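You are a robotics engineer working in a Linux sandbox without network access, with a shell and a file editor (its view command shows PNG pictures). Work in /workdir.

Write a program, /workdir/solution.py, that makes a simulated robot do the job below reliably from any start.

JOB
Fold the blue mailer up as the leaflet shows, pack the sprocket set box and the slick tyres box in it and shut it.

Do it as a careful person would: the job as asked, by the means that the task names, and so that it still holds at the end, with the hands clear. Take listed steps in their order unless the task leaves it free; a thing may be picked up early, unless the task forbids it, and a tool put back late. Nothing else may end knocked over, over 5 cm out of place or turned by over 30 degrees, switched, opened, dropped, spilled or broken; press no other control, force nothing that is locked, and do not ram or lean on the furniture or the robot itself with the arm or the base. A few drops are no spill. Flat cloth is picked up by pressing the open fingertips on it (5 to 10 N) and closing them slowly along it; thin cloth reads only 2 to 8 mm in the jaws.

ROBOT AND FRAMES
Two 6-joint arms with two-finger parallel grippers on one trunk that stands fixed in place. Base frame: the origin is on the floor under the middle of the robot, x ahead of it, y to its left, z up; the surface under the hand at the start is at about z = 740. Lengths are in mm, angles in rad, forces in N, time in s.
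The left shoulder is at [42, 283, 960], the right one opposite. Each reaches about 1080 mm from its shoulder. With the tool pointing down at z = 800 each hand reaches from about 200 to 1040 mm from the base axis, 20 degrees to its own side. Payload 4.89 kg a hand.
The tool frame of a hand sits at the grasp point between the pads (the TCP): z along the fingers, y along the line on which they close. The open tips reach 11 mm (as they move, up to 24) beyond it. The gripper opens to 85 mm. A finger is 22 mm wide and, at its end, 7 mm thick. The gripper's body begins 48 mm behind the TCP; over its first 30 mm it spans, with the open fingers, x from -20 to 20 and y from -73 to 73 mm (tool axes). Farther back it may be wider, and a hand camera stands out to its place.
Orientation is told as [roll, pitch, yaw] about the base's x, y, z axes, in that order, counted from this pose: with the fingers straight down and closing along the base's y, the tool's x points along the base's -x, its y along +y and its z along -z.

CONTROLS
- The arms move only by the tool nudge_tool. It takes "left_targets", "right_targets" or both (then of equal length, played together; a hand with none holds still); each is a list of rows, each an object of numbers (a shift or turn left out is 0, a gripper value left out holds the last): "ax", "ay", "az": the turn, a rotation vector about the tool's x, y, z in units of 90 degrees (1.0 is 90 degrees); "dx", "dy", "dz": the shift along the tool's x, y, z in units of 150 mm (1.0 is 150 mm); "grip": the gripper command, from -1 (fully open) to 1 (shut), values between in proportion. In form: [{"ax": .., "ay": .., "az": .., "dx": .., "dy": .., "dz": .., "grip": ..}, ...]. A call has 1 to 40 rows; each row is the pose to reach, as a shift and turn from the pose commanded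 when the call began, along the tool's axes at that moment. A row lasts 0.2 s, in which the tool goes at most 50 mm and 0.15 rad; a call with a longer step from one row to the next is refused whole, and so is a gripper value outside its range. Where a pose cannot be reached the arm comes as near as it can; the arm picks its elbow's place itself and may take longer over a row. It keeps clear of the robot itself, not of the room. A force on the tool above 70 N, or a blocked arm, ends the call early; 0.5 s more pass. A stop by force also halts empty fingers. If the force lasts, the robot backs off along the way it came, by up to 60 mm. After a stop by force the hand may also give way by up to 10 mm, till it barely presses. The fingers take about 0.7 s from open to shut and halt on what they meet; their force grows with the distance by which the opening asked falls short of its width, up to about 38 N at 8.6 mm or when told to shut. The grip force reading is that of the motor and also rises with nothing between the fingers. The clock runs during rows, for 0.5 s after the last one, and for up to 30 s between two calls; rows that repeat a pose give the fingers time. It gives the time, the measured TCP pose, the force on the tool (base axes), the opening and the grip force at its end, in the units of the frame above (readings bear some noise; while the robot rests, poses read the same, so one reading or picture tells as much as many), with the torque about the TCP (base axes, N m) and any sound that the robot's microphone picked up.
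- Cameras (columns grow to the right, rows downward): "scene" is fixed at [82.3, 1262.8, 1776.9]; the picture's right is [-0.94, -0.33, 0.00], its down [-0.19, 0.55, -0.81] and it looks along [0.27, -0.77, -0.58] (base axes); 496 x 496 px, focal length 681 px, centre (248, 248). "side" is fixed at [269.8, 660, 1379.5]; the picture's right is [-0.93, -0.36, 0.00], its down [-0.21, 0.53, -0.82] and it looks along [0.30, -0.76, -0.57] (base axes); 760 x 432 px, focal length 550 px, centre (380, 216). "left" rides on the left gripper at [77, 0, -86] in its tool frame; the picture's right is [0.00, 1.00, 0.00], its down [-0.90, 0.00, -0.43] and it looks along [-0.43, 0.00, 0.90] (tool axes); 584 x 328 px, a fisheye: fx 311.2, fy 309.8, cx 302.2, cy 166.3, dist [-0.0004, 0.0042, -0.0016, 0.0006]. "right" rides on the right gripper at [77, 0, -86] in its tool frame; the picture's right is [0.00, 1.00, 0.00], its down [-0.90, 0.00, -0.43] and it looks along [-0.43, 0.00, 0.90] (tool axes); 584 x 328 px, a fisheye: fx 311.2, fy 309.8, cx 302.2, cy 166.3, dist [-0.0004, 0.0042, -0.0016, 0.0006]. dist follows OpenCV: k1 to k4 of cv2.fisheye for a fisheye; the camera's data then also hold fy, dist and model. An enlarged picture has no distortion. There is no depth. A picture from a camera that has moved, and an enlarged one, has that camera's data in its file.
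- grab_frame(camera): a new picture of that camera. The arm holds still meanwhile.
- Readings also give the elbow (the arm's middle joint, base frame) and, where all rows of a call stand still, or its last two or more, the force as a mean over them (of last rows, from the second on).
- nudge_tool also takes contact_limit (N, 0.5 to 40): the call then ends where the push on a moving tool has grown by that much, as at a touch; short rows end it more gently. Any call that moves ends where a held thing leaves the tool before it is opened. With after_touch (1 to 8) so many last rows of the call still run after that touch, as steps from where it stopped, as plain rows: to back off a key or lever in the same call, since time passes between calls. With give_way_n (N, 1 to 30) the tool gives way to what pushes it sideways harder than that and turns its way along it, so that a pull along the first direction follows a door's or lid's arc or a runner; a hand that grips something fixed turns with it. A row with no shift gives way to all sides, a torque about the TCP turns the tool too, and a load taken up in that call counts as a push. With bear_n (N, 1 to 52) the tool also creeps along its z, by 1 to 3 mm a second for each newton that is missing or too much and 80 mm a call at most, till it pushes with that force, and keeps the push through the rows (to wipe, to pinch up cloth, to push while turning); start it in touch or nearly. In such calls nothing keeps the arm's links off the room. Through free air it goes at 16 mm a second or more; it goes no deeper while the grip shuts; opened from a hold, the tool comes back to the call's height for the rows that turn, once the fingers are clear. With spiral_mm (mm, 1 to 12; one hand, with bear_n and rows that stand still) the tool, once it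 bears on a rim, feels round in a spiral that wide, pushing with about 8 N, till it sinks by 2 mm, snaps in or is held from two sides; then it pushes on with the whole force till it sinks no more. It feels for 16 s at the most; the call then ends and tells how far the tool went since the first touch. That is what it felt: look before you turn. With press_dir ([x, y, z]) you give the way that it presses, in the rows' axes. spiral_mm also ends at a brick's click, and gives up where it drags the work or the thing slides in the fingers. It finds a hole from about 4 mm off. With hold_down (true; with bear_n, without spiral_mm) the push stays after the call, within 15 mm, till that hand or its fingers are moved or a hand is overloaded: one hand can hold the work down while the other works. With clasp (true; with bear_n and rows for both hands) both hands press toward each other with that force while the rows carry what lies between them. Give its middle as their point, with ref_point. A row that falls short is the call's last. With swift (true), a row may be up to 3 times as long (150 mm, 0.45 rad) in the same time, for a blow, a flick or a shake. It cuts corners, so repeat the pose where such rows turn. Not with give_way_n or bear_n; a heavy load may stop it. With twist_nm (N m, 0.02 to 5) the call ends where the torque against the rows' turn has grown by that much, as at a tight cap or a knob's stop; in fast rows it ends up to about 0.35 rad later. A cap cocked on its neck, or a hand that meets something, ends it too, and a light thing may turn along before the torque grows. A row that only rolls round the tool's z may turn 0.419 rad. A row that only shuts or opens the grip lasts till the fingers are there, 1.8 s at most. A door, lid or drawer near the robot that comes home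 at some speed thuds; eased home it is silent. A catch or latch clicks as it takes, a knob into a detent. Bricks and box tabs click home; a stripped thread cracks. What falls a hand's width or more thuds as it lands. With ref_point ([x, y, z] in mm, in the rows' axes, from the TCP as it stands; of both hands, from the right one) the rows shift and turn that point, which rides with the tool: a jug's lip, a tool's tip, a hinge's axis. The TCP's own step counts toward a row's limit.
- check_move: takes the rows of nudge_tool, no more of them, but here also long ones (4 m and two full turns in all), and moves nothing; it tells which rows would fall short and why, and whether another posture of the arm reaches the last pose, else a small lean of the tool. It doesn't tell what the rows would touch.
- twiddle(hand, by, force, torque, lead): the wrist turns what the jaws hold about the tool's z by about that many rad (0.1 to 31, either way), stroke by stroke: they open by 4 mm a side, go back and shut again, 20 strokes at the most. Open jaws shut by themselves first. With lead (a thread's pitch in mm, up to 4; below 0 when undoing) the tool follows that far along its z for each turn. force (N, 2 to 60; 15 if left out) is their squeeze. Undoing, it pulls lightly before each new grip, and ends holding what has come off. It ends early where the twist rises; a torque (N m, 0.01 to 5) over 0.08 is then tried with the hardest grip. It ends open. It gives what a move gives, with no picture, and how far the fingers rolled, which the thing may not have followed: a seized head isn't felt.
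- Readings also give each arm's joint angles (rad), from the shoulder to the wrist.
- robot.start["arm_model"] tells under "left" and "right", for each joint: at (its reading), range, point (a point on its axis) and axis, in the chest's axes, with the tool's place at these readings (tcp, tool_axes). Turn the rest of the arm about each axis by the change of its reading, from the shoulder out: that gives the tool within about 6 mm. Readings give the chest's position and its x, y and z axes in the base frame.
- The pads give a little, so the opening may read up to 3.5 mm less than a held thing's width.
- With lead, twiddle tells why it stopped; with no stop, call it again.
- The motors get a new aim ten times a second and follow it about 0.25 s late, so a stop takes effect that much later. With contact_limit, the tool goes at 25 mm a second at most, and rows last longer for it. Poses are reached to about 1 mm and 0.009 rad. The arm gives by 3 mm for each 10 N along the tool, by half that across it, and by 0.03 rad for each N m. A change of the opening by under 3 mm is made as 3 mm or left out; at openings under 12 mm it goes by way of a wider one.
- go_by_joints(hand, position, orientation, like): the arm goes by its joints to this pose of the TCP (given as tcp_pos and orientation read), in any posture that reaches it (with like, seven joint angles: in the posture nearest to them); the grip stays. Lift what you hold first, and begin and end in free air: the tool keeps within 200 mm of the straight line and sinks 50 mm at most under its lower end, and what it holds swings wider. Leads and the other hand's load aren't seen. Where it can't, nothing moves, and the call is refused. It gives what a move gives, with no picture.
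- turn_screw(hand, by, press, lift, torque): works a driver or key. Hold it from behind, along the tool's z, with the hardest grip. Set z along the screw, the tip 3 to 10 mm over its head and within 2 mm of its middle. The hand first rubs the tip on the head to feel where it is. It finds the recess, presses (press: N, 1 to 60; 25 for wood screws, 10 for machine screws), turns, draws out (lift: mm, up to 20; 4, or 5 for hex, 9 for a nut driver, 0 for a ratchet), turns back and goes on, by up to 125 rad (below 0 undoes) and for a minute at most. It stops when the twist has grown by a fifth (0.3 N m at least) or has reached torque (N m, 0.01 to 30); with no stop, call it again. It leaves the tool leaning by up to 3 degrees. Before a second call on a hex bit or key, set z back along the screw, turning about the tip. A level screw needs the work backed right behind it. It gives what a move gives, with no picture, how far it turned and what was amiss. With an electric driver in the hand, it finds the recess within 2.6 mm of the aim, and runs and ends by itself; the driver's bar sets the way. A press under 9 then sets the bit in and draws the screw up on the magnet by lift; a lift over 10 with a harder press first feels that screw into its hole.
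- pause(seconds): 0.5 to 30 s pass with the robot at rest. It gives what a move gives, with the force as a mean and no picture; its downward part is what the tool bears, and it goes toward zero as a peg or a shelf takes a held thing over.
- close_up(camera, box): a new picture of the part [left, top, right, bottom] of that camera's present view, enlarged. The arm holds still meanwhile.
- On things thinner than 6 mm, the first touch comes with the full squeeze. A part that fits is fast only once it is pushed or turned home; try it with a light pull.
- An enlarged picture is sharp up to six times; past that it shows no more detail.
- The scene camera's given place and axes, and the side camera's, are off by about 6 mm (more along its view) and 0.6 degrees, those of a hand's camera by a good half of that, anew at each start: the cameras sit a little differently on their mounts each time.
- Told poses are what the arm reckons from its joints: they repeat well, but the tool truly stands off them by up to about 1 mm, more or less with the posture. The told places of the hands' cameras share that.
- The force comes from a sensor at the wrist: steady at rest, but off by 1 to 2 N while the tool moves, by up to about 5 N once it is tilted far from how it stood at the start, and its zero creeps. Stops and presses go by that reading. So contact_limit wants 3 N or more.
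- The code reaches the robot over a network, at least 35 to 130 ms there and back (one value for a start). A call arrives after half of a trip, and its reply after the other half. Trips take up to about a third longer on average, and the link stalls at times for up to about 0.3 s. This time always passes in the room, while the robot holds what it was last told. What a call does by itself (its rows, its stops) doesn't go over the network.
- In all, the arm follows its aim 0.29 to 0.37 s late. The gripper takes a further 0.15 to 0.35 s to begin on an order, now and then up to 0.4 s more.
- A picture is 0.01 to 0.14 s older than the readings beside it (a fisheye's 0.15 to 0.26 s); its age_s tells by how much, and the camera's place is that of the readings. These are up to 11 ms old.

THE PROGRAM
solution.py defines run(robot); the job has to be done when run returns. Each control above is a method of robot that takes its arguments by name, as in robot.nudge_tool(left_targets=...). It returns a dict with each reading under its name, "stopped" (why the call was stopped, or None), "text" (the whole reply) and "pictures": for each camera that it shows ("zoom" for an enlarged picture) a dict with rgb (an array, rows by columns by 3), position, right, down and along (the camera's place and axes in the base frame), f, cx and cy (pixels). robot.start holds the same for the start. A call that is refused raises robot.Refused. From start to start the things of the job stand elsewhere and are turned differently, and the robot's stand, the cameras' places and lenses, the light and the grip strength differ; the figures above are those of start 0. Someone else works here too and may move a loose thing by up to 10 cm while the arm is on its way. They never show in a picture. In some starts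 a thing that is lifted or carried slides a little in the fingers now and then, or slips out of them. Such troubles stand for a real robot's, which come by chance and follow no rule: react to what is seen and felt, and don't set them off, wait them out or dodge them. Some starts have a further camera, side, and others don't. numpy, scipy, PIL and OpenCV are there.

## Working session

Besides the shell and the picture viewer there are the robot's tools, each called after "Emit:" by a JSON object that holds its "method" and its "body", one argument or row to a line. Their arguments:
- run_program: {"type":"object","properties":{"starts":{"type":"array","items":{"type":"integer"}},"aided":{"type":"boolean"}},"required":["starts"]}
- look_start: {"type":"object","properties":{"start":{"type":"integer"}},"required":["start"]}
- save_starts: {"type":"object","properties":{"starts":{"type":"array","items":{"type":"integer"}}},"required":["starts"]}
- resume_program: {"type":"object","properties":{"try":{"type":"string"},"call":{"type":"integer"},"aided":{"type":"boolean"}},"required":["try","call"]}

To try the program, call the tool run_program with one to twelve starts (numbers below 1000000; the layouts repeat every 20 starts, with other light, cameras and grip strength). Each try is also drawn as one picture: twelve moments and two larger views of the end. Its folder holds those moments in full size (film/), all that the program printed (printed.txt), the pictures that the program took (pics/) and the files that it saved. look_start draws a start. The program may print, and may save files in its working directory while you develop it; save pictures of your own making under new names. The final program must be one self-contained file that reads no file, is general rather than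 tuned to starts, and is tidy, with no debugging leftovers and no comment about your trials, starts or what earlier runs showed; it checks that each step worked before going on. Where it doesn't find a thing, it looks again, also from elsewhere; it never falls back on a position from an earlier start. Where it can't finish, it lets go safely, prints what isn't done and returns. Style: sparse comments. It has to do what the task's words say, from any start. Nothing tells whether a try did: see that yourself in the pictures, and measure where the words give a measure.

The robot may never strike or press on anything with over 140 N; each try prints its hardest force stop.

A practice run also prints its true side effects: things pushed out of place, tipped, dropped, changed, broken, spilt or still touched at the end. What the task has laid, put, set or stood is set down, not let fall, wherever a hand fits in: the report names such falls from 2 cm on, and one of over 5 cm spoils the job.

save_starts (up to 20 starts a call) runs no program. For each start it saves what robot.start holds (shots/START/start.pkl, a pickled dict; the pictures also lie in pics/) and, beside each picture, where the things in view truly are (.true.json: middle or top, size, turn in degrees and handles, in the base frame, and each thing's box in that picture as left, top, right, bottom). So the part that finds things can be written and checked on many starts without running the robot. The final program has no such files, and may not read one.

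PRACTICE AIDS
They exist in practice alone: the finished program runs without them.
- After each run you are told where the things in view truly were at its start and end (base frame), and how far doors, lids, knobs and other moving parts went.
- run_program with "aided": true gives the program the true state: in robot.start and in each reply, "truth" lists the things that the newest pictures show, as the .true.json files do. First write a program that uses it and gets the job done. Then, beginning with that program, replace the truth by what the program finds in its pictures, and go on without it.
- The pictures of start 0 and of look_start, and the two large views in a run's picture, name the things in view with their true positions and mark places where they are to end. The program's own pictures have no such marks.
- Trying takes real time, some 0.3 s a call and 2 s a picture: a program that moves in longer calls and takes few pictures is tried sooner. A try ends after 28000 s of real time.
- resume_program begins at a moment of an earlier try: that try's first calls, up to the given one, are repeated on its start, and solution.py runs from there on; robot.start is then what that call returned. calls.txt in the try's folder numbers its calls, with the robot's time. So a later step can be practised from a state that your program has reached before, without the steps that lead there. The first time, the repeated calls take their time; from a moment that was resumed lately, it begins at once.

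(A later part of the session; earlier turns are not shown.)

Emit:
{"method": "run_program", "body": {
  "starts": [1,2,3,4,6,7,8],
  "aided": true
}}

```text
start 1: the program ran to its end; ended at 635 s after 306 calls; force stops 0; side effects: none; picture: runs/041_start1/film.png
truly, at the start (base frame, mm): blue mailer middle [550.0, -61.0, 741.0], turned -54.0 degrees; sprocket set box middle [548.0, 304.0, 749.0], turned 30.0 degrees; blue mailer inside top [553.0, -59.0, 743.0], turned -54.0 degrees; slick tyres box middle [570.0, -358.0, 749.0], turned -126.0 degrees; blue mailer right inner wall middle [658.0, -209.0, 741.0], turned to -0.0 degrees (shut 90.0, open 0.0); blue mailer right wall top middle [638.0, -182.0, 741.0], turned to -0.0 degrees (shut 90.0, open 0.0); blue mailer right front ear middle [544.0, -192.0, 741.0], turned to -0.0 degrees (shut 90.0, open 0.0); blue mailer right outer wall middle [618.0, -154.0, 741.0], turned to -0.0 degrees (shut 90.0, open 0.0); blue mailer right back ear middle [676.0, -96.0, 741.0], turned to 0.0 degrees (shut 90.0, open 0.0); blue mailer front wall middle [483.0, -110.0, 741.0], turned to 0.0 degrees (shut 90.0, open 0.0); blue mailer right lid wing middle [739.0, -41.0, 741.0], turned to 0.0 degrees (shut 90.0, open 0.0); blue mailer back wall middle [617.0, -12.0, 741.0], turned to -0.0 degrees (shut 90.0, open 0.0); blue mailer left lid wing middle [627.0, 113.0, 741.0], turned to 0.0 degrees (shut 90.0, open 0.0); blue mailer tuck flap middle [745.0, 82.0, 741.0], turned to -0.0 degrees (shut 90.0, open 0.0); blue mailer lid middle [683.0, 36.0, 741.0], turned to -0.0 degrees (shut 90.0, open 0.0); blue mailer left back ear middle [555.0, 70.0, 741.0], turned to 0.0 degrees (shut 90.0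, open 0.0)
truly, at the end (base frame, mm): blue mailer middle [503.0, 31.0, 741.0], turned -93.0 degrees; sprocket set box middle [511.0, -5.0, 752.0], turned -3.0 degrees; blue mailer inside top [507.0, 31.0, 743.0], turned -93.0 degrees; slick tyres box middle [512.0, 65.0, 752.0], turned 177.0 degrees; blue mailer left wall top middle [507.0, 111.0, 804.0], turned to 93.0 degrees (shut 90.0, open 0.0); blue mailer right wall top middle [498.0, -49.0, 804.0], turned to 93.7 degrees (shut 90.0, open 0.0); blue mailer left outer wall middle [508.0, 115.0, 773.0], turned to 89.6 degrees (shut 90.0, open 0.0); blue mailer left back ear middle [536.0, 110.0, 771.0], turned to 89.5 degrees (shut 90.0, open 0.0); blue mailer left lid wing middle [508.0, 102.0, 779.0], turned to 92.8 degrees (shut 90.0, open 0.0); blue mailer right back ear middle [527.0, -50.0, 771.0], turned to 89.5 degrees (shut 90.0, open 0.0); blue mailer right outer wall middle [498.0, -52.0, 773.0], turned to 89.6 degrees (shut 90.0, open 0.0); blue mailer left inner wall middle [507.0, 108.0, 773.0], turned to 86.4 degrees (shut 90.0, open 0.0); blue mailer right lid wing middle [501.0, -39.0, 779.0], turned to 94.3 degrees (shut 90.0, open 0.0); blue mailer right inner wall middle [499.0, -45.0, 773.0], turned to 85.6 degrees (shut 90.0, open 0.0); blue mailer left front ear middle [478.0, 113.0, 772.0], turned to 89.4 degrees (shut 90.0, open 0.0); blue mailer right front ear middle [469.0, -47.0, 772.0], turned to 89.4 degrees (shut 90.0, open 0.0)
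truly, parts that move: blue mailer right inner wall turns from 90 (shut) to 0 (open) degrees: -0 at the start, -0 to 108.6 on the way, 85.6 at the end; blue mailer right wall top turns from 90 (shut) to 0 (open) degrees: -0 at the start, -1.1 to 97.8 on the way, 93.7 at the end; blue mailer right front ear turns from 90 (shut) to 0 (open) degrees: -0 at the start, -45.8 to 158.5 on the way, 89.4 at the end; blue mailer right outer wall turns from 90 (shut) to 0 (open) degrees: -0 at the start, -0 to 90.4 on the way, 89.6 at the end; blue mailer right back ear turns from 90 (shut) to 0 (open) degrees: 0 at the start, -19.3 to 162.1 on the way, 89.5 at the end; blue mailer front wall turns from 90 (shut) to 0 (open) degrees: 0 at the start, 0 to 151.4 on the way, 89.2 at the end; blue mailer right lid wing turns from 90 (shut) to 0 (open) degrees: 0 at the start, 0 to 163.1 on the way, 94.3 at the end; blue mailer back wall turns from 90 (shut) to 0 (open) degrees: -0 at the start, -0 to 145 on the way, 90.8 at the end

start 2: the program ran to its end; ended at 628 s after 283 calls; force stops 0; side effects: none; picture: runs/041_start2/film.png
truly, at the start (base frame, mm): blue mailer middle [433.0, -8.0, 741.0], turned -147.0 degrees; sprocket set box middle [470.0, 252.0, 749.0], turned 11.0 degrees; blue mailer inside top [435.0, -11.0, 743.0], turned -147.0 degrees; slick tyres box middle [507.0, -419.0, 749.0], turned 58.0 degrees; blue mailer tuck flap middle [563.0, -212.0, 741.0], turned to -0.0 degrees (shut 90.0, open 0.0); blue mailer right lid wing middle [441.0, -198.0, 741.0], turned to 0.0 degrees (shut 90.0, open 0.0); blue mailer left inner wall middle [588.0, 91.0, 741.0], turned to -0.0 degrees (shut 90.0, open 0.0); blue mailer lid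 middle [521.0, -147.0, 741.0], turned to -0.0 degrees (shut 90.0, open 0.0); blue mailer left wall top middle [559.0, 73.0, 741.0], turned to -0.0 degrees (shut 90.0, open 0.0); blue mailer left front ear middle [475.0, 116.0, 741.0], turned to -0.0 degrees (shut 90.0, open 0.0); blue mailer left outer wall middle [530.0, 54.0, 741.0], turned to -0.0 degrees (shut 90.0, open 0.0); blue mailer left lid wing middle [601.0, -95.0, 741.0], turned to 0.0 degrees (shut 90.0, open 0.0); blue mailer right back ear middle [390.0, -132.0, 741.0], turned to 0.0 degrees (shut 90.0, open 0.0); blue mailer back wall middle [478.0, -78.0, 741.0], turned to -0.0 degrees (shut 90.0, open 0.0); mailer leaflet middle [864.0, 0.0, 873.0], turned -108.0 degrees; blue mailer left back ear middle [563.0, -21.0, 741.0], turned to 0.0 degrees (shut 90.0, open 0.0)
truly, at the end (base frame, mm): blue mailer middle [409.0, -23.0, 741.0], turned -94.0 degrees; sprocket set box middle [417.0, -59.0, 752.0], turned -4.0 degrees; blue mailer inside top [413.0, -23.0, 743.0], turned -94.0 degrees; slick tyres box middle [418.0, 12.0, 752.0], turned -2.0 degrees; blue mailer left wall top middle [414.0, 57.0, 804.0], turned to 94.0 degrees (shut 90.0, open 0.0); blue mailer right wall top middle [404.0, -103.0, 804.0], turned to 93.9 degrees (shut 90.0, open 0.0); blue mailer right back ear middle [432.0, -105.0, 771.0], turned to 89.5 degrees (shut 90.0, open 0.0); blue mailer left outer wall middle [414.0, 60.0, 773.0], turned to 89.6 degrees (shut 90.0, open 0.0); blue mailer left back ear middle [442.0, 55.0, 771.0], turned to 89.9 degrees (shut 90.0, open 0.0); blue mailer right outer wall middle [403.0, -107.0, 773.0], turned to 89.6 degrees (shut 90.0, open 0.0); blue mailer left lid wing middle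 [415.0, 47.0, 779.0], turned to 93.7 degrees (shut 90.0, open 0.0); blue mailer right lid wing middle [406.0, -94.0, 779.0], turned to 93.4 degrees (shut 90.0, open 0.0); blue mailer left inner wall middle [413.0, 53.0, 773.0], turned to 85.3 degrees (shut 90.0, open 0.0); blue mailer right inner wall middle [404.0, -99.0, 773.0], turned to 85.4 degrees (shut 90.0, open 0.0); blue mailer left front ear middle [384.0, 58.0, 772.0], turned to 89.8 degrees (shut 90.0, open 0.0); blue mailer right front ear middle [374.0, -101.0, 772.0], turned to 89.4 degrees (shut 90.0, open 0.0)
truly, parts that move: blue mailer tuck flap turns from 90 (shut) to 0 (open) degrees: -0 at the start, -0 to 126.5 on the way, 88.2 at the end; blue mailer right lid wing turns from 90 (shut) to 0 (open) degrees: 0 at the start, -0.2 to 161 on the way, 93.4 at the end; blue mailer left inner wall turns from 90 (shut) to 0 (open) degrees: -0 at the start, -0 to 109.8 on the way, 85.3 at the end; blue mailer lid turns from 90 (shut) to 0 (open) degrees: -0 at the start, -5 to 91.5 on the way, 91.4 at the end; blue mailer left wall top turns from 90 (shut) to 0 (open) degrees: -0 at the start, -1.6 to 97.8 on the way, 94 at the end; blue mailer left front ear turns from 90 (shut) to 0 (open) degrees: -0 at the start, -41.8 to 158.7 on the way, 89.8 at the end; blue mailer left outer wall turns from 90 (shut) to 0 (open) degrees: -0 at the start, -0.1 to 90.4 on the way, 89.6 at the end; blue mailer left lid wing turns from 90 (shut) to 0 (open) degrees: 0 at the start, -0.1 to 160.8 on the way, 93.7 at the end

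start 3: the program ran to its end; ended at 541 s after 242 calls; force stops 1, the hardest at 72 N; side effects: none; picture: runs/041_start3/film.png
truly, at the start (base frame, mm): blue mailer middle [460.0, 57.0, 741.0], turned -100.0 degrees; sprocket set box middle [528.0, 359.0, 749.0], turned 138.0 degrees; blue mailer inside top [464.0, 56.0, 743.0], turned -100.0 degrees; slick tyres box middle [587.0, -302.0, 749.0], turned -169.0 degrees; blue mailer left inner wall middle [491.0, 238.0, 741.0], turned to -0.0 degrees (shut 90.0, open 0.0); blue mailer right back ear middle [523.0, -58.0, 741.0], turned to 0.0 degrees (shut 90.0, open 0.0); blue mailer right inner wall middle [429.0, -124.0, 741.0], turned to -0.0 degrees (shut 90.0, open 0.0); blue mailer right lid wing middle [606.0, -64.0, 741.0], turned to 0.0 degrees (shut 90.0, open 0.0); blue mailer right wall top middle [435.0, -91.0, 741.0], turned to -0.0 degrees (shut 90.0, open 0.0); blue mailer left wall top middle [485.0, 205.0, 741.0], turned to -0.0 degrees (shut 90.0, open 0.0); blue mailer right outer wall middle [441.0, -57.0, 741.0], turned to -0.0 degrees (shut 90.0, open 0.0); blue mailer left outer wall middle [479.0, 170.0, 741.0], turned to -0.0 degrees (shut 90.0, open 0.0); blue mailer left back ear middle [558.0, 144.0, 741.0], turned to 0.0 degrees (shut 90.0, open 0.0); blue mailer back wall middle [542.0, 43.0, 741.0], turned to -0.0 degrees (shut 90.0, open 0.0); blue mailer left front ear middle [397.0, 172.0, 741.0], turned to -0.0 degrees (shut 90.0, open 0.0); blue mailer lid middle [622.0, 29.0, 741.0], turned to -0.0 degrees (shut 90.0, open 0.0)
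truly, at the end (base frame, mm): blue mailer middle [450.0, -27.0, 741.0], turned -96.0 degrees; sprocket set box middle [528.0, 359.0, 749.0], turned 138.0 degrees; blue mailer inside top [454.0, -27.0, 743.0], turned -96.0 degrees; slick tyres box middle [587.0, -302.0, 749.0], turned -169.0 degrees; blue mailer right lid wing middle [495.0, -127.0, 854.0], turned to -0.1 degrees (shut 90.0, open 0.0); blue mailer left lid wing middle [516.0, 62.0, 854.0], turned to -0.2 degrees (shut 90.0, open 0.0); blue mailer tuck flap middle [509.0, -33.0, 932.0], turned to 0.0 degrees (shut 90.0, open 0.0); blue mailer right inner wall middle [436.0, -152.0, 802.0], turned to 6.0 degrees (shut 90.0, open 0.0); blue mailer left wall top middle [459.0, 53.0, 804.0], turned to 93.6 degrees (shut 90.0, open 0.0); blue mailer lid middle [505.0, -33.0, 854.0], turned to -1.3 degrees (shut 90.0, open 0.0); blue mailer right wall top middle [434.0, -165.0, 771.0], turned to 82.8 degrees (shut 90.0, open 0.0); blue mailer left outer wall middle [459.0, 56.0, 773.0], turned to 89.6 degrees (shut 90.0, open 0.0); blue mailer left back ear middle [488.0, 50.0, 772.0], turned to 89.4 degrees (shut 90.0, open 0.0); blue mailer right back ear middle [470.0, -109.0, 772.0], turned to 90.4 degrees (shut 90.0, open 0.0); blue mailer left inner wall middle [458.0, 49.0, 773.0], turned to 85.8 degrees (shut 90.0, open 0.0); blue mailer left front ear middle [429.0, 56.0, 772.0], turned to 89.4 degrees (shut 90.0, open 0.0)
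truly, parts that move: blue mailer left inner wall turns from 90 (shut) to 0 (open) degrees: -0 at the start, -0 to 109.1 on the way, 85.8 at the end; blue mailer right back ear turns from 90 (shut) to 0 (open) degrees: 0 at the start, -22.6 to 156.6 on the way, 90.4 at the end; blue mailer right inner wall turns from 90 (shut) to 0 (open) degrees: -0 at the start, -39.8 to 95.5 on the way, 6 at the end; blue mailer right lid wing turns from 90 (shut) to 0 (open) degrees: 0 at the start, -0.2 to 0.6 on the way, -0.1 at the end; blue mailer right wall top turns from 90 (shut) to 0 (open) degrees: -0 at the start, -0 to 148 on the way, 82.8 at the end; blue mailer left wall top turns from 90 (shut) to 0 (open) degrees: -0 at the start, -1.1 to 97.7 on the way, 93.6 at the end; blue mailer right outer wall turns from 90 (shut) to 0 (open) degrees: -0 at the start, -0.7 to 90.4 on the way, 24.6 at the end; blue mailer left outer wall turns from 90 (shut) to 0 (open) degrees: -0 at the start, -0 to 90.4 on the way, 89.6 at the end

start 4: the program ran to its end; ended at 706 s after 334 calls; force stops 0; side effects: none; picture: runs/041_start4/film.png
truly, at the start (base frame, mm): blue mailer middle [547.0, -3.0, 741.0], turned -89.0 degrees; sprocket set box middle [643.0, 288.0, 749.0], turned 131.0 degrees; blue mailer inside top [551.0, -3.0, 743.0], turned -89.0 degrees; slick tyres box middle [682.0, -243.0, 749.0], turned -27.0 degrees; blue mailer left inner wall middle [544.0, 181.0, 741.0], turned to -0.0 degrees (shut 90.0, open 0.0); blue mailer left wall top middle [545.0, 147.0, 741.0], turned to -0.0 degrees (shut 90.0, open 0.0); blue mailer right inner wall middle [550.0, -187.0, 741.0], turned to -0.0 degrees (shut 90.0, open 0.0); blue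 mailer right wall top middle [549.0, -153.0, 741.0], turned to -0.0 degrees (shut 90.0, open 0.0); blue mailer right outer wall middle [549.0, -118.0, 741.0], turned to -0.0 degrees (shut 90.0, open 0.0); blue mailer left outer wall middle [545.0, 112.0, 741.0], turned to -0.0 degrees (shut 90.0, open 0.0); blue mailer right back ear middle [630.0, -104.0, 741.0], turned to 0.0 degrees (shut 90.0, open 0.0); blue mailer left back ear middle [627.0, 101.0, 741.0], turned to 0.0 degrees (shut 90.0, open 0.0); blue mailer right front ear middle [467.0, -107.0, 741.0], turned to -0.0 degrees (shut 90.0, open 0.0); blue mailer left front ear middle [464.0, 98.0, 741.0], turned to -0.0 degrees (shut 90.0, open 0.0); blue mailer right lid wing middle [713.0, -95.0, 741.0], turned to 0.0 degrees (shut 90.0, open 0.0); blue mailer left lid wing middle [710.0, 95.0, 741.0], turned to 0.0 degrees (shut 90.0, open 0.0)
truly, at the end (base frame, mm): blue mailer middle [564.0, -92.0, 741.0], turned -95.0 degrees; sprocket set box middle [554.0, -88.0, 752.0], turned 175.0 degrees; blue mailer inside top [568.0, -92.0, 743.0], turned -95.0 degrees; slick tyres box middle [566.0, -41.0, 752.0], turned -5.0 degrees; blue mailer left wall top middle [571.0, -12.0, 804.0], turned to 92.8 degrees (shut 90.0, open 0.0); blue mailer right wall top middle [556.0, -172.0, 804.0], turned to 93.9 degrees (shut 90.0, open 0.0); blue mailer left lid wing middle [567.0, -21.0, 792.0], turned to 91.9 degrees (shut 90.0, open 0.0); blue mailer right lid wing middle [554.0, -161.0, 792.0], turned to 95.5 degrees (shut 90.0, open 0.0); blue mailer right back ear middle [585.0, -174.0, 771.0], turned to 89.5 degrees (shut 90.0, open 0.0); blue mailer left outer wall middle [572.0, -9.0, 773.0], turned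 to 89.6 degrees (shut 90.0, open 0.0); blue mailer right outer wall middle [556.0, -175.0, 773.0], turned to 89.6 degrees (shut 90.0, open 0.0); blue mailer left back ear middle [599.0, -15.0, 771.0], turned to 89.5 degrees (shut 90.0, open 0.0); blue mailer left inner wall middle [571.0, -16.0, 774.0], turned to 86.6 degrees (shut 90.0, open 0.0); blue mailer right inner wall middle [557.0, -168.0, 773.0], turned to 85.4 degrees (shut 90.0, open 0.0); blue mailer left front ear middle [542.0, -10.0, 772.0], turned to 89.4 degrees (shut 90.0, open 0.0); blue mailer right front ear middle [527.0, -169.0, 772.0], turned to 89.5 degrees (shut 90.0, open 0.0)
truly, parts that move: blue mailer left inner wall turns from 90 (shut) to 0 (open) degrees: -0 at the start, -0 to 108.9 on the way, 86.6 at the end; blue mailer left wall top turns from 90 (shut) to 0 (open) degrees: -0 at the start, -0 to 98.5 on the way, 92.8 at the end; blue mailer right inner wall turns from 90 (shut) to 0 (open) degrees: -0 at the start, -0 to 109.1 on the way, 85.4 at the end; blue mailer right wall top turns from 90 (shut) to 0 (open) degrees: -0 at the start, -1.2 to 97.4 on the way, 93.9 at the end; blue mailer right outer wall turns from 90 (shut) to 0 (open) degrees: -0 at the start, -0.5 to 90.5 on the way, 89.6 at the end; blue mailer left outer wall turns from 90 (shut) to 0 (open) degrees: -0 at the start, -0 to 90.4 on the way, 89.6 at the end; blue mailer right back ear turns from 90 (shut) to 0 (open) degrees: 0 at the start, -21.9 to 160.4 on the way, 89.5 at the end; blue mailer left back ear turns from 90 (shut) to 0 (open) degrees: 0 at the start, -21.9 to 151.3 on the way, 89.5 at the end

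start 6: the program ran to its end; ended at 644 s after 312 calls; force stops 0; side effects: none; picture: runs/041_start6/film.png
truly, at the start (base frame, mm): blue mailer middle [582.0, -36.0, 741.0], turned -106.0 degrees; sprocket set box middle [617.0, 267.0, 749.0], turned 63.0 degrees; blue mailer inside top [585.0, -37.0, 743.0], turned -106.0 degrees; slick tyres box middle [609.0, -387.0, 749.0], turned 21.0 degrees; blue mailer right inner wall middle [531.0, -213.0, 741.0], turned to -0.0 degrees (shut 90.0, open 0.0); blue mailer right wall top middle [540.0, -180.0, 741.0], turned to -0.0 degrees (shut 90.0, open 0.0); blue mailer right outer wall middle [550.0, -147.0, 741.0], turned to -0.0 degrees (shut 90.0, open 0.0); blue mailer left inner wall middle [633.0, 140.0, 741.0], turned to -0.0 degrees (shut 90.0, open 0.0); blue mailer right back ear middle [632.0, -157.0, 741.0], turned to 0.0 degrees (shut 90.0, open 0.0); blue mailer left wall top middle [623.0, 108.0, 741.0], turned to -0.0 degrees (shut 90.0, open 0.0); blue mailer right front ear middle [475.0, -112.0, 741.0], turned to -0.0 degrees (shut 90.0, open 0.0); blue mailer left outer wall middle [614.0, 74.0, 741.0], turned to -0.0 degrees (shut 90.0, open 0.0); blue mailer left front ear middle [532.0, 85.0, 741.0], turned to -0.0 degrees (shut 90.0, open 0.0); blue mailer right lid wing middle [713.0, -173.0, 741.0], turned to 0.0 degrees (shut 90.0, open 0.0); blue mailer left back ear middle [688.0, 40.0, 741.0], turned to 0.0 degrees (shut 90.0, open 0.0); blue mailer back wall middle [662.0, -59.0, 741.0], turned to -0.0 degrees (shut 90.0, open 0.0)
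truly, at the end (base frame, mm): blue mailer middle [552.0, -8.0, 741.0], turned -100.0 degrees; sprocket set box middle [556.0, -45.0, 752.0], turned -10.0 degrees; blue mailer inside top [556.0, -9.0, 743.0], turned -100.0 degrees; blue mailer left wall top middle [566.0, 71.0, 804.0], turned to 94.1 degrees (shut 90.0, open 0.0); blue mailer right wall top middle [538.0, -87.0, 804.0], turned to 93.4 degrees (shut 90.0, open 0.0); blue mailer left outer wall middle [566.0, 74.0, 773.0], turned to 89.6 degrees (shut 90.0, open 0.0); blue mailer right back ear middle [565.0, -92.0, 771.0], turned to 89.5 degrees (shut 90.0, open 0.0); blue mailer left lid wing middle [565.0, 61.0, 779.0], turned to 93.0 degrees (shut 90.0, open 0.0); blue mailer left back ear middle [593.0, 66.0, 771.0], turned to 89.5 degrees (shut 90.0, open 0.0); blue mailer left inner wall middle [565.0, 67.0, 773.0], turned to 85.3 degrees (shut 90.0, open 0.0); blue mailer right outer wall middle [537.0, -90.0, 773.0], turned to 89.6 degrees (shut 90.0, open 0.0); blue mailer right lid wing middle [541.0, -78.0, 779.0], turned to 93.1 degrees (shut 90.0, open 0.0); blue mailer left front ear middle [537.0, 76.0, 772.0], turned to 89.6 degrees (shut 90.0, open 0.0); blue mailer right inner wall middle [538.0, -83.0, 773.0], turned to 85.9 degrees (shut 90.0, open 0.0); blue mailer right front ear middle [509.0, -82.0, 772.0], turned to 89.4 degrees (shut 90.0, open 0.0); blue mailer lid middle [552.0, -8.0, 802.0], turned to 91.4 degrees (shut 90.0, open 0.0)
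truly, parts that move: blue mailer right inner wall turns from 90 (shut) to 0 (open) degrees: -0 at the start, -0 to 108.6 on the way, 85.9 at the end; blue mailer right wall top turns from 90 (shut) to 0 (open) degrees: -0 at the start, -0 to 98.1 on the way, 93.4 at the end; blue mailer right outer wall turns from 90 (shut) to 0 (open) degrees: -0 at the start, -0 to 90.4 on the way, 89.6 at the end; blue mailer left inner wall turns from 90 (shut) to 0 (open) degrees: -0 at the start, -0 to 109.4 on the way, 85.3 at the end; blue mailer right back ear turns from 90 (shut) to 0 (open) degrees: 0 at the start, -18.6 to 154.4 on the way, 89.5 at the end; blue mailer left wall top turns from 90 (shut) to 0 (open) degrees: -0 at the start, -1.4 to 98 on the way, 94.1 at the end; blue mailer right front ear turns from 90 (shut) to 0 (open) degrees: -0 at the start, -40.3 to 159.8 on the way, 89.4 at the end; blue mailer left outer wall turns from 90 (shut) to 0 (open) degrees: -0 at the start, -0 to 90.4 on the way, 89.6 at the end

start 7: the program ran to its end; ended at 683 s after 306 calls; force stops 0; side effects: none; picture: runs/041_start7/film.png
truly, at the start (base frame, mm): blue mailer middle [479.0, 65.0, 741.0], turned -67.0 degrees; sprocket set box middle [546.0, 364.0, 749.0], turned -58.0 degrees; blue mailer inside top [483.0, 67.0, 743.0], turned -67.0 degrees; slick tyres box middle [547.0, -229.0, 749.0], turned 112.0 degrees; blue mailer right inner wall middle [550.0, -105.0, 741.0], turned to -0.0 degrees (shut 90.0, open 0.0); blue mailer right wall top middle [537.0, -73.0, 741.0], turned to -0.0 degrees (shut 90.0, open 0.0); blue mailer right outer wall middle [524.0, -41.0, 741.0], turned to -0.0 degrees (shut 90.0, open 0.0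); blue mailer right front ear middle [444.0, -61.0, 741.0], turned to -0.0 degrees (shut 90.0, open 0.0); mailer leaflet middle [878.0, 187.0, 873.0], turned -87.0 degrees; blue mailer right back ear middle [594.0, 2.0, 741.0], turned to 0.0 degrees (shut 90.0, open 0.0); blue mailer left lid wing middle [595.0, 216.0, 741.0], turned to 0.0 degrees (shut 90.0, open 0.0); blue mailer tuck flap middle [703.0, 158.0, 741.0], turned to -0.0 degrees (shut 90.0, open 0.0); blue mailer front wall middle [403.0, 33.0, 741.0], turned to 0.0 degrees (shut 90.0, open 0.0); blue mailer right lid wing middle [668.0, 41.0, 741.0], turned to 0.0 degrees (shut 90.0, open 0.0); blue mailer back wall middle [556.0, 97.0, 741.0], turned to -0.0 degrees (shut 90.0, open 0.0); blue mailer lid middle [631.0, 128.0, 741.0], turned to -0.0 degrees (shut 90.0, open 0.0)
truly, at the end (base frame, mm): blue mailer middle [451.0, 96.0, 741.0], turned -111.0 degrees; sprocket set box middle [447.0, 60.0, 752.0], turned -20.0 degrees; blue mailer inside top [454.0, 95.0, 743.0], turned -111.0 degrees; slick tyres box middle [469.0, 126.0, 752.0], turned 161.0 degrees; blue mailer left wall top middle [479.0, 171.0, 804.0], turned to 93.4 degrees (shut 90.0, open 0.0); blue mailer right wall top middle [422.0, 21.0, 804.0], turned to 93.6 degrees (shut 90.0, open 0.0); blue mailer left outer wall middle [480.0, 174.0, 773.0], turned to 89.6 degrees (shut 90.0, open 0.0); blue mailer left lid wing middle [477.0, 162.0, 779.0], turned to 93.5 degrees (shut 90.0, open 0.0); blue mailer left front ear middle [451.0, 181.0, 772.0], turned to 89.4 degrees (shut 90.0, open 0.0); blue mailer right back ear middle [449.0, 11.0, 771.0], turned to 89.5 degrees (shut 90.0, open 0.0); blue mailer left inner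 wall middle [477.0, 168.0, 773.0], turned to 85.9 degrees (shut 90.0, open 0.0); blue mailer left back ear middle [505.0, 161.0, 771.0], turned to 89.5 degrees (shut 90.0, open 0.0); blue mailer right lid wing middle [427.0, 30.0, 779.0], turned to 93.8 degrees (shut 90.0, open 0.0); blue mailer right outer wall middle [421.0, 18.0, 773.0], turned to 89.6 degrees (shut 90.0, open 0.0); blue mailer right inner wall middle [424.0, 25.0, 773.0], turned to 85.8 degrees (shut 90.0, open 0.0); blue mailer right front ear middle [395.0, 31.0, 772.0], turned to 89.6 degrees (shut 90.0, open 0.0)
truly, parts that move: blue mailer right inner wall turns from 90 (shut) to 0 (open) degrees: -0 at the start, -0 to 108.6 on the way, 85.8 at the end; blue mailer right wall top turns from 90 (shut) to 0 (open) degrees: -0 at the start, -1.1 to 97.4 on the way, 93.6 at the end; blue mailer right outer wall turns from 90 (shut) to 0 (open) degrees: -0 at the start, -0.2 to 90.4 on the way, 89.6 at the end; blue mailer right front ear turns from 90 (shut) to 0 (open) degrees: -0 at the start, -32.9 to 157.3 on the way, 89.6 at the end; blue mailer right back ear turns from 90 (shut) to 0 (open) degrees: 0 at the start, -27.2 to 159.7 on the way, 89.5 at the end; blue mailer left lid wing turns from 90 (shut) to 0 (open) degrees: 0 at the start, -0.9 to 161.1 on the way, 93.5 at the end; blue mailer tuck flap turns from 90 (shut) to 0 (open) degrees: -0 at the start, -0 to 122.3 on the way, 88.2 at the end; blue mailer front wall turns from 90 (shut) to 0 (open) degrees: 0 at the start, -0.3 to 148.3 on the way, 89.2 at the end

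start 8: the program ran to its end; ended at 585 s after 269 calls; force stops 1, the hardest at 78 N; side effects: none; picture: runs/041_start8/film.png
truly, at the start (base frame, mm): blue mailer middle [533.0, -76.0, 741.0], turned -116.0 degrees; sprocket set box middle [668.0, 300.0, 749.0], turned 177.0 degrees; blue mailer inside top [537.0, -78.0, 743.0], turned -116.0 degrees; slick tyres box middle [655.0, -363.0, 749.0], turned -95.0 degrees; blue mailer left inner wall middle [612.0, 90.0, 741.0], turned to -0.0 degrees (shut 90.0, open 0.0); blue mailer left wall top middle [598.0, 59.0, 741.0], turned to -0.0 degrees (shut 90.0, open 0.0); blue mailer right lid wing middle [640.0, -233.0, 741.0], turned to 0.0 degrees (shut 90.0, open 0.0); blue mailer right back ear middle [562.0, -204.0, 741.0], turned to 0.0 degrees (shut 90.0, open 0.0); blue mailer right inner wall middle [454.0, -242.0, 741.0], turned to -0.0 degrees (shut 90.0, open 0.0); blue mailer left outer wall middle [583.0, 28.0, 741.0], turned to -0.0 degrees (shut 90.0, open 0.0); blue mailer right wall top middle [468.0, -211.0, 741.0], turned to -0.0 degrees (shut 90.0, open 0.0); blue mailer left front ear middle [504.0, 52.0, 741.0], turned to -0.0 degrees (shut 90.0, open 0.0); blue mailer right outer wall middle [483.0, -180.0, 741.0], turned to -0.0 degrees (shut 90.0, open 0.0); blue mailer left back ear middle [651.0, -19.0, 741.0], turned to 0.0 degrees (shut 90.0, open 0.0); blue mailer lid middle [681.0, -147.0, 741.0], turned to -0.0 degrees (shut 90.0, open 0.0); blue mailer back wall middle [608.0, -112.0, 741.0], turned to -0.0 degrees (shut 90.0, open 0.0)
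truly, at the end (base frame, mm): blue mailer middle [468.0, 27.0, 741.0], turned -97.0 degrees; sprocket set box middle [668.0, 300.0, 749.0], turned 177.0 degrees; blue mailer inside top [472.0, 27.0, 743.0], turned -97.0 degrees; slick tyres box middle [655.0, -363.0, 749.0], turned -95.0 degrees; blue mailer right lid wing middle [511.0, -73.0, 854.0], turned to -2.9 degrees (shut 90.0, open 0.0); blue mailer left lid wing middle [532.0, 116.0, 854.0], turned to -0.0 degrees (shut 90.0, open 0.0); blue mailer tuck flap middle [523.0, 21.0, 932.0], turned to 0.4 degrees (shut 90.0, open 0.0); blue mailer left wall top middle [478.0, 107.0, 804.0], turned to 93.6 degrees (shut 90.0, open 0.0); blue mailer right inner wall middle [448.0, -146.0, 766.0], turned to 0.5 degrees (shut 90.0, open 0.0); blue mailer lid middle [521.0, 21.0, 854.0], turned to -1.5 degrees (shut 90.0, open 0.0); blue mailer right back ear middle [502.0, -79.0, 772.0], turned to 12.6 degrees (shut 90.0, open 0.0); blue mailer left outer wall middle [478.0, 110.0, 773.0], turned to 89.6 degrees (shut 90.0, open 0.0); blue mailer left back ear middle [506.0, 104.0, 772.0], turned to 89.4 degrees (shut 90.0, open 0.0); blue mailer left inner wall middle [477.0, 103.0, 773.0], turned to 85.8 degrees (shut 90.0, open 0.0); blue mailer left front ear middle [448.0, 110.0, 772.0], turned to 89.4 degrees (shut 90.0, open 0.0); blue mailer right wall top middle [451.0, -121.0, 744.0], turned to 39.9 degrees (shut 90.0, open 0.0)
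truly, parts that move: blue mailer left inner wall turns from 90 (shut) to 0 (open) degrees: -0 at the start, -0 to 110.9 on the way, 85.8 at the end; blue mailer left wall top turns from 90 (shut) to 0 (open) degrees: -0 at the start, -1.5 to 97.7 on the way, 93.6 at the end; blue mailer right lid wing turns from 90 (shut) to 0 (open) degrees: 0 at the start, -2.9 to 2.3 on the way, -2.9 at the end; blue mailer right back ear turns from 90 (shut) to 0 (open) degrees: 0 at the start, -19.6 to 30.7 on the way, 12.6 at the end; blue mailer right inner wall turns from 90 (shut) to 0 (open) degrees: -0 at the start, -0.1 to 10.6 on the way, 0.5 at the end; blue mailer left outer wall turns from 90 (shut) to 0 (open) degrees: -0 at the start, -0 to 90.4 on the way, 89.6 at the end; blue mailer right wall top turns from 90 (shut) to 0 (open) degrees: -0 at the start, -0 to 40.1 on the way, 39.9 at the end; blue mailer left front ear turns from 90 (shut) to 0 (open) degrees: -0 at the start, -39.6 to 156.6 on the way, 89.4 at the end
```

```bash
cd /workdir; for s in 1 2 3 4 6 7 8; do echo "--- $s"; grep -E '^(==|INJ|[A-Z][a-z].*:|The mailer|see . [0-9]+ [0-9.]+ \[-?[0-9]+(, -?[0-9]+)*\] \[)' runs/041_start$s/log.txt | sed -E 's/ #[0-9]+ t[0-9]+ M\[[^]]*\] -?[0-9]+ [0-9]+//; s/^see ([0-9]) [0-9]+ ([0-9.]+) \[[^]]*\] \[[^]]*\] err.*/s\1/; s/== (Folding|Rolling|Packing|Shutting|Turning|Moving) the /=/; s/.*: injected//' | cut -c1-100 | tr '\n' ' ' | tr -s ' '; echo; done | cut -c1-1700
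```

```text
--- 1
=front wall INJECT a48 x s2 =front wall FW23 s0 =blank FW88 LFE-22 RFE-22 =back wall s0 =left ears s0 =right ears s0 =right side wall INJECT a92 x s2 s2 =sprocket set box aside =right side wall s0 =left side wall s0 =sprocket set box =slick tyres box =right wing and the tuck flap s0 =left wing TF60 s0 =lid L-1 LLW93 INJECT l50 x s3 =lid BW91 L20 TF68 LWT94 LIW86 s0 The mailer is folded, packed and shut. 
--- 2
=front wall s0 =blank FW87 LFE-19 RFE-19 INJECT carry slip =blank FW71 =back wall s0 =right ears s0 =left ears s0 =left side wall INJECT r90 x s2 =left side wall s0 =right side wall s0 =sprocket set box =slick tyres box =left wing and the tuck flap INJECT flap x s0 =right wing BW89 TF61 s0 =lid RLW93 s0 The mailer is folded, packed and shut. 
--- 3
=front wall s0 =blank FW87 LFE-17 RFE-17 =back wall INJECT tipped slip s2 =back wall s0 =right ears s0 =left ears s0 =left side wall s0 =right side wall INJECT g14 x s1 =right side wall Rolling the right side wall: stopped in row 3 (right hand): the force on the tool passed its limit a s1 =right side wall Rolling the right side wall: felt nothing under the fingers s0 =right side wall Rolling the right side wall: felt nothing under the fingers s1 Stopped: Rolling the right side wall did not work. Not done: folding the mailer, packing the boxes, 
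--- 4
=front wall s0 =blank FW86 LFE-14 RFE-14 =back wall INJECT a64 x s0 =back wall s0 =left ears s0 =right ears s0 =right side wall INJECT tip slip s3 =right side wall s0 =left side wall s0 =sprocket set box INJECT carry slip =slick tyres box =right wing and the tuck flap INJECT wing x s1 s1 =right wing and the tuck flap RLW96 s0 =left wing TF60 s0 =lid LLW92 s1 =lid BW91 s1 =lid s0 =lid s1 Stopped: Shutting the lid did not work. Not done: shutting the mailer. 
--- 6
=front wall s0 =blank FW87 LFE-18 RFE-18 =sprocket set box aside =slick tyres box aside =back wall s0 =right ears INJECT ear x s1 =right ears s0 =left ears s0 =left side wall s0 =right side wall INJECT tip slip s3 =right side wall s0 =sprocket set box =slick tyres box Packing the slick tyres box: the right hand does not hold the slick tyres box as it should =slick tyres box =left wing and the tuck flap s0 =right wing TF61 s0 =lid RLW93 s0 The mailer is folded, packed and shut. 
--- 7
=front wall INJECT confirm (40, -50, 0) s3 =front wall s0 =blank FW86 LFE-14 RFE-14 =back wall INJECT confirm (-30, 40, 0) s2 =back wall s0 =left ears s0 =right ears s0 =right side wall s0 =left side wall s0 =sprocket set box =slick tyres box =right wing and the tuck flap INJECT confirm (50, 20, 0) s3 =right wing and the tuck flap L-0 LLW24 s0 =left wing TF60 LLW9 s0 =lid LLW94 s0 The mailer is folded, packed and shut. 
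--- 8
=front wall s0 =blank FW87 LFE-18 RFE-18 INJECT confirm (-40, -50, 0) =blank FW87 =back wall s0 =right ears INJECT confirm (30, 40, 0) Folding the right ears: stopped in row 13 (right hand): the force on the tool passed its limit at 78 s0 =left ears s0 =left side wall s0 =right side wall Rolling the right side wall: felt nothing under the fingers s3 =right side wall INJECT confirm (-50, 20, 0) Rolling the right side wall: felt nothing under the fingers s3 =right side wall Rolling the right side wall: felt nothing under the fingers s3 =right side wall Rolling the right side wall: felt nothing under the fingers s3 Stopped: Rolling the right side wall did not work. Not done: folding the mailer, packing the boxes, 
```

```bash
cd /workdir && f(){ cut -c1-190 runs/041_start$1/log.txt | sed -n "/$2/,/$3/p" | head -${4:-40}; echo; }; f 4 'Packing the sprock' 'Folding the' 26; f 8 'Folding the right ears' 'Rolling' 20; f 3 'INJECT g14' 'xxx' 14; grep -E '^(slid|set|home|l90)' runs/041_start{1,2,7}/log.txt | cut -d: -f2 | cut -c1-150
```

```text
== Packing the sprocket set box #191 t431 M[1 -2 1] -0 0
box0.88 #194 t437 L[-261.8 141. 58. ] F[0 0 0] g76.3 M[1 -2 1] -0 0
box [642.9 287.8 -49.5] err[-0.1 -0.2 -0.5]
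grip #197 t442 L[-258.6 139.6 3.4] F[0 0 0] g49.3 M[1 -2 1] -0 0
see 0 59977 0.00 [519.7 28.1 -85.8] err[0.7 3.1 -0.8] FW90/89 BW88/89 L0/-1 TF0/0
over #200 t448 L[32.5 -7.9 85.9] F[0 0 0] g49.3 M[1 -2 1] -0 0
set #201 t452 L[32.4 -7.3 12.1] F[0 0 0] g49.3 M[1 -2 1] -0 0
INJECT carry slip
Packing the sprocket set box: injected
see 0 82289 0.03 [521.1 22.5 -84.3] err[1.1 1.5 -0.3] FW89/89 BW87/89 L3/-1 TF-2/0
sprocket set box[0.82, 0.82, 0.83, 0.84, 0.63, 0.63, 0.63, 0.59] #208 t463 M[1 -1 1] 0 0
box [528.6 6. -172.8] err[0.6 15. 2.2]
slick tyres box[0.73, 0.16, 0.03, 0.03, 0.54, 0.3, 0.05, 0.04] #208 t463 M[1 -1 1] 0 0
box [682.6 -246.5 -30. ] err[0.6 -3.5 -3. ]
== Packing the slick tyres box #208 t463 M[1 -1 1] 0 0
box0.89 #211 t468 R[277.1 124.7 58.6] F[-1 -1 0] g74.1 M[1 -1 1] 0 0
box [684.1 -243.5 -26. ] err[2.1 -0.5 1. ]
grip #214 t474 R[275.2 126.8 4. ] F[-1 0 0] g45.6 M[1 -1 1] 0 0
see 0 31059 0.03 [521. 20.2 -83.5] err[1. -0.8 0.5] FW90/89 BW88/89 L-0/-1 TF1/0
over #217 t479 R[-35. -8.3 87. ] F[0 -1 0] g45.6 M[1 -1 1] 0 0
set #218 t483 R[-34.5 -7.7 12.7] F[0 0 1] g45.6 M[1 -1 1] 0 0
slid #219 t484 R[-34.2 -0.1 14.5] F[-1 -1 -1] g45.6 M[1 1 1] -1 0
see 0 72861 0.03 [522.7 23.2 -85.3] err[0.7 1.2 -0.3] FW90/89 BW87/89 L3/-1 TF-2/0
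slick tyres box[0.61, 0.62, 0.62, 0.58, 0.21, 0.81, 0.82, 0.78] #224 t490 M[1 -1 1] 0 0
box [525.7 63.7 -175.3] err[-0.3 5.7 -1.3]
== Folding the right wing and the tuck flap #224 t490 M[1 -1 1] 0 0

== Folding the right ears #87 t179 M[1 0 2] -0 0
see 0 80360 0.01 [509.7 1.3 -89.9] err[-0.3 0.3 0.1] FW87/87 BW80/82 L4/1 TF-1/1
INJECT confirm (30, 40, 0)
touch-0.3 #92 t189 M[40 -13 1] -5 0 BW78 LFE-15
pinch #93 t192 L[-20.1 -51.7 6.9] F[0 0 1] g3.1 M[36 0 2] 1 0 FW90 BW76
ear #96 t204 L[-23.2 -49. 7.1] F[-9 7 4] g10.3 R[58. -29. 32.9] F[8 -8 1] M[13 18 2] 20 0 FW96 BW73 LFE-1 RFE-11
! 99 ['stopped in row 13 (right hand): the force on the tool passed its limit at 78 N (the read
Folding the right ears: stopped in row 13 (right hand): the force on the tool passed its limit at 78 N (the readings are from after the stop); the commanded pose is now the measured one
see 0 153193 0.02 [-403, -1342, -1727] [517.8 23.6 -97.2] err[-0.2 1.6 -0.2] FW88/87 BW79/82 L4/-0 TF-0/1
sprocket set box[0.28, 0.61, 0.41, 0.46] #106 t225 M[2 0 1] 0 0 FW87 BW82 L-0 LFE-7 RFE29 RBE13 RLW-2
slick tyres box[0.29, 0.2, 0.86, 0.31] #106 t225 M[2 0 1] 0 0
box [656.8 -363.9 86. ] err[1.8 -0.9 1. ]
== Folding the left ears #106 t225 M[2 0 1] 0 0
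see 0 89573 0.02 [519.8 23. -96.5] err[1.8 1. 0.5] FW86/87 BW81/82 L2/-0 TF-1/1
touch-0.3 #111 t235 M[2 0 1] 0 0
pinch #112 t237 R[20.7 -52.4 6.9] F[0 -1 0] g2.9 M[1 -1 2] 0 0 FW90 BW81
ear #115 t250 L[-56.7 -27.4 32.8] F[-1 1 1] R[21. -52.2 6.5] F[1 -2 6] g2.9 M[1 -1 1] 0 0 BW78 LFE157
ear #118 t263 L[-50.9 31.1 20.4] F[-1 1 4] R[21.1 -51.3 6.6] F[2 -1 7] g2.9 M[2 0 2] -1 0 BW71 LFE90 LBE152
see 0 192548 0.04 [-2045, -768, -2800] [518.2 23. -97. ] err[0.2 1. -0. ] FW88/88 BW69/71 L2/-0 TF-0/0
sprocket set box[0.37, 0.55, 0.39, 0.51] #125 t275 M[1 0 1] 0 0 FW88 LBE88

INJECT g14 x
Rolling the right side wall: injected
see 1 104474 0.02 [-6424, -21428, -12546] [446.9 -42.7 -94.8] err[0.9 -0.7 0.2] FW89/89 BW86/88 L4/-1 TF-1/0
sprocket set box[0.29, 0.9, 0.29, 0.92] #164 t373 M[-1 -1 1] -0 0 L-1 RFE88 RBE87 ROW50 RWT56 RIW55
box [527.4 364.3 -44. ] err[-0.6 5.3 -2. ]
slick tyres box[0.32, 0.16, 0.61, 0.3] #164 t373 M[-1 -1 1] -0 0
== Rolling the right side wall #164 t373 M[-1 -1 1] -0 0
see 0 44776 0.01 [447. -42.7 -95.4] err[1. -0.7 -0.4] FW88/89 BW88/88 L0/-1 TF1/0
astride #167 t379 L[-53.8 56. 121.9] F[1 2 1] g85.2 M[-1 -1 1] -0 0
lid #169 t384 L[-53.6 57.3 121.9] F[1 2 0] g2.9 M[-2 0 2] -0 1
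tip #171 t388 L[-71.9 57.9 143.1] F[0 2 0] g2.9 M[-4 0 32] -0 8
down #173 t392 L[-53.9 60.6 121.7] F[0 3 8] g2.9 R[196.6 -0.2 13.9] F[-2 0 -2] M[-2 0 2] -0 1 L-4
a92 #174 t397 L[-53.7 60.2 121.7] F[0 3 8] g2.9 R[88.1 -0.1 108.5] F[0 0 -1] M[-2 0 2] -0 1
r45 #176 t402 R[82.3 -0.6 93.4] F[0 1 -1] g60.0 M[-2 0 2] -0 1

set #149 t322 L[-329.9 110.4 3.3] F[0 1 1] g49.3 M[1 0 1] 0 0
set #218 t461 L[33.1 -8.1 11.7] F[0 0 1] g49.6 M[0 -2 1] 1 0
slid #219 t463 L[33.2 -0.5 13.3] F[-1 0 0] g49.6 M[0 -2 1] 1 0
set #234 t489 R[-34.2 -7.6 12. ] F[0 -1 1] g45.2 M[1 -2 1] 1 0
slid #235 t490 R[-33.5 0.2 13.9] F[0 -1 0] g45.2 M[0 1 1] 0 0
l90 #299 t624 L[-8. -32.5 61.5] F[-1 0 4] g73.1 R[90.7 -4.6 57.1] F[4 -3 22] g45.5 M[0 0 1] 1 0 L92 TF88 RFE91
home #300 t628 L[-7.9 -30.9 60. ] F[1 1 11] g73.9 R[90.7 -4.7 57.1] F[4 -3 22] g45.5 M[0 0 1] 1 0
set #209 t474 L[32. -7.8 12.1] F[1 0 1] g49.2 M[1 -1 1] -0 0
slid #210 t476 L[32.2 -0.4 13.9] F[0 -1 0] g49.2 M[1 -1 2] -0 0
set #225 t504 R[-35.1 -7.5 11.9] F[0 0 1] g45.3 M[0 -2 1] -0 0 FW89
slid #226 t505 R[-34.7 0.4 13.5] F[1 -1 0] g45.3 M[0 1 1] -1 0
l90 #276 t616 L[-88.1 -4.2 58.2] F[-4 -4 22] g45.9 R[8.1 -31.4 61.2] F[1 -1 6] g72.9 M[1 -3 1] -2 0 L92 TF88
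home #277 t620 L[-88.1 -4.7 58.2] F[-2 -3 22] g45.9 R[8.1 -30.8 60.2] F[2 1 11] g73.5 M[1 -3 1] -2 0
set #214 t484 L[32.1 -8.4 12.4] F[0 -1 0] g49.1 M[0 0 1] -1 0
slid #215 t486 L[31.9 -0.3 13.7] F[0 -1 -1] g49.1 M[0 0 1] -1 0
set #230 t514 R[-33.4 -7.5 11.9] F[0 1 0] g45.2 M[0 0 1] -1 0
slid #231 t515 R[-33.5 0.3 13.4] F[0 0 -1] g45.2 M[-1 1 1] -1 0
l90 #299 t671 L[-8.1 -31.4 61.5] F[-1 1 2] g72.8 R[87.6 -4.8 58.5] F[3 -1 21] g46.0 M[-1 1 1] -0 0 L91 TF88
home #300 t675 L[-7.7 -29.9 59.8] F[1 1 11] g74.0 R[87.5 -4.9 58.5] F[2 -1 21] g46.0 M[-1 1 1] -0 0
```

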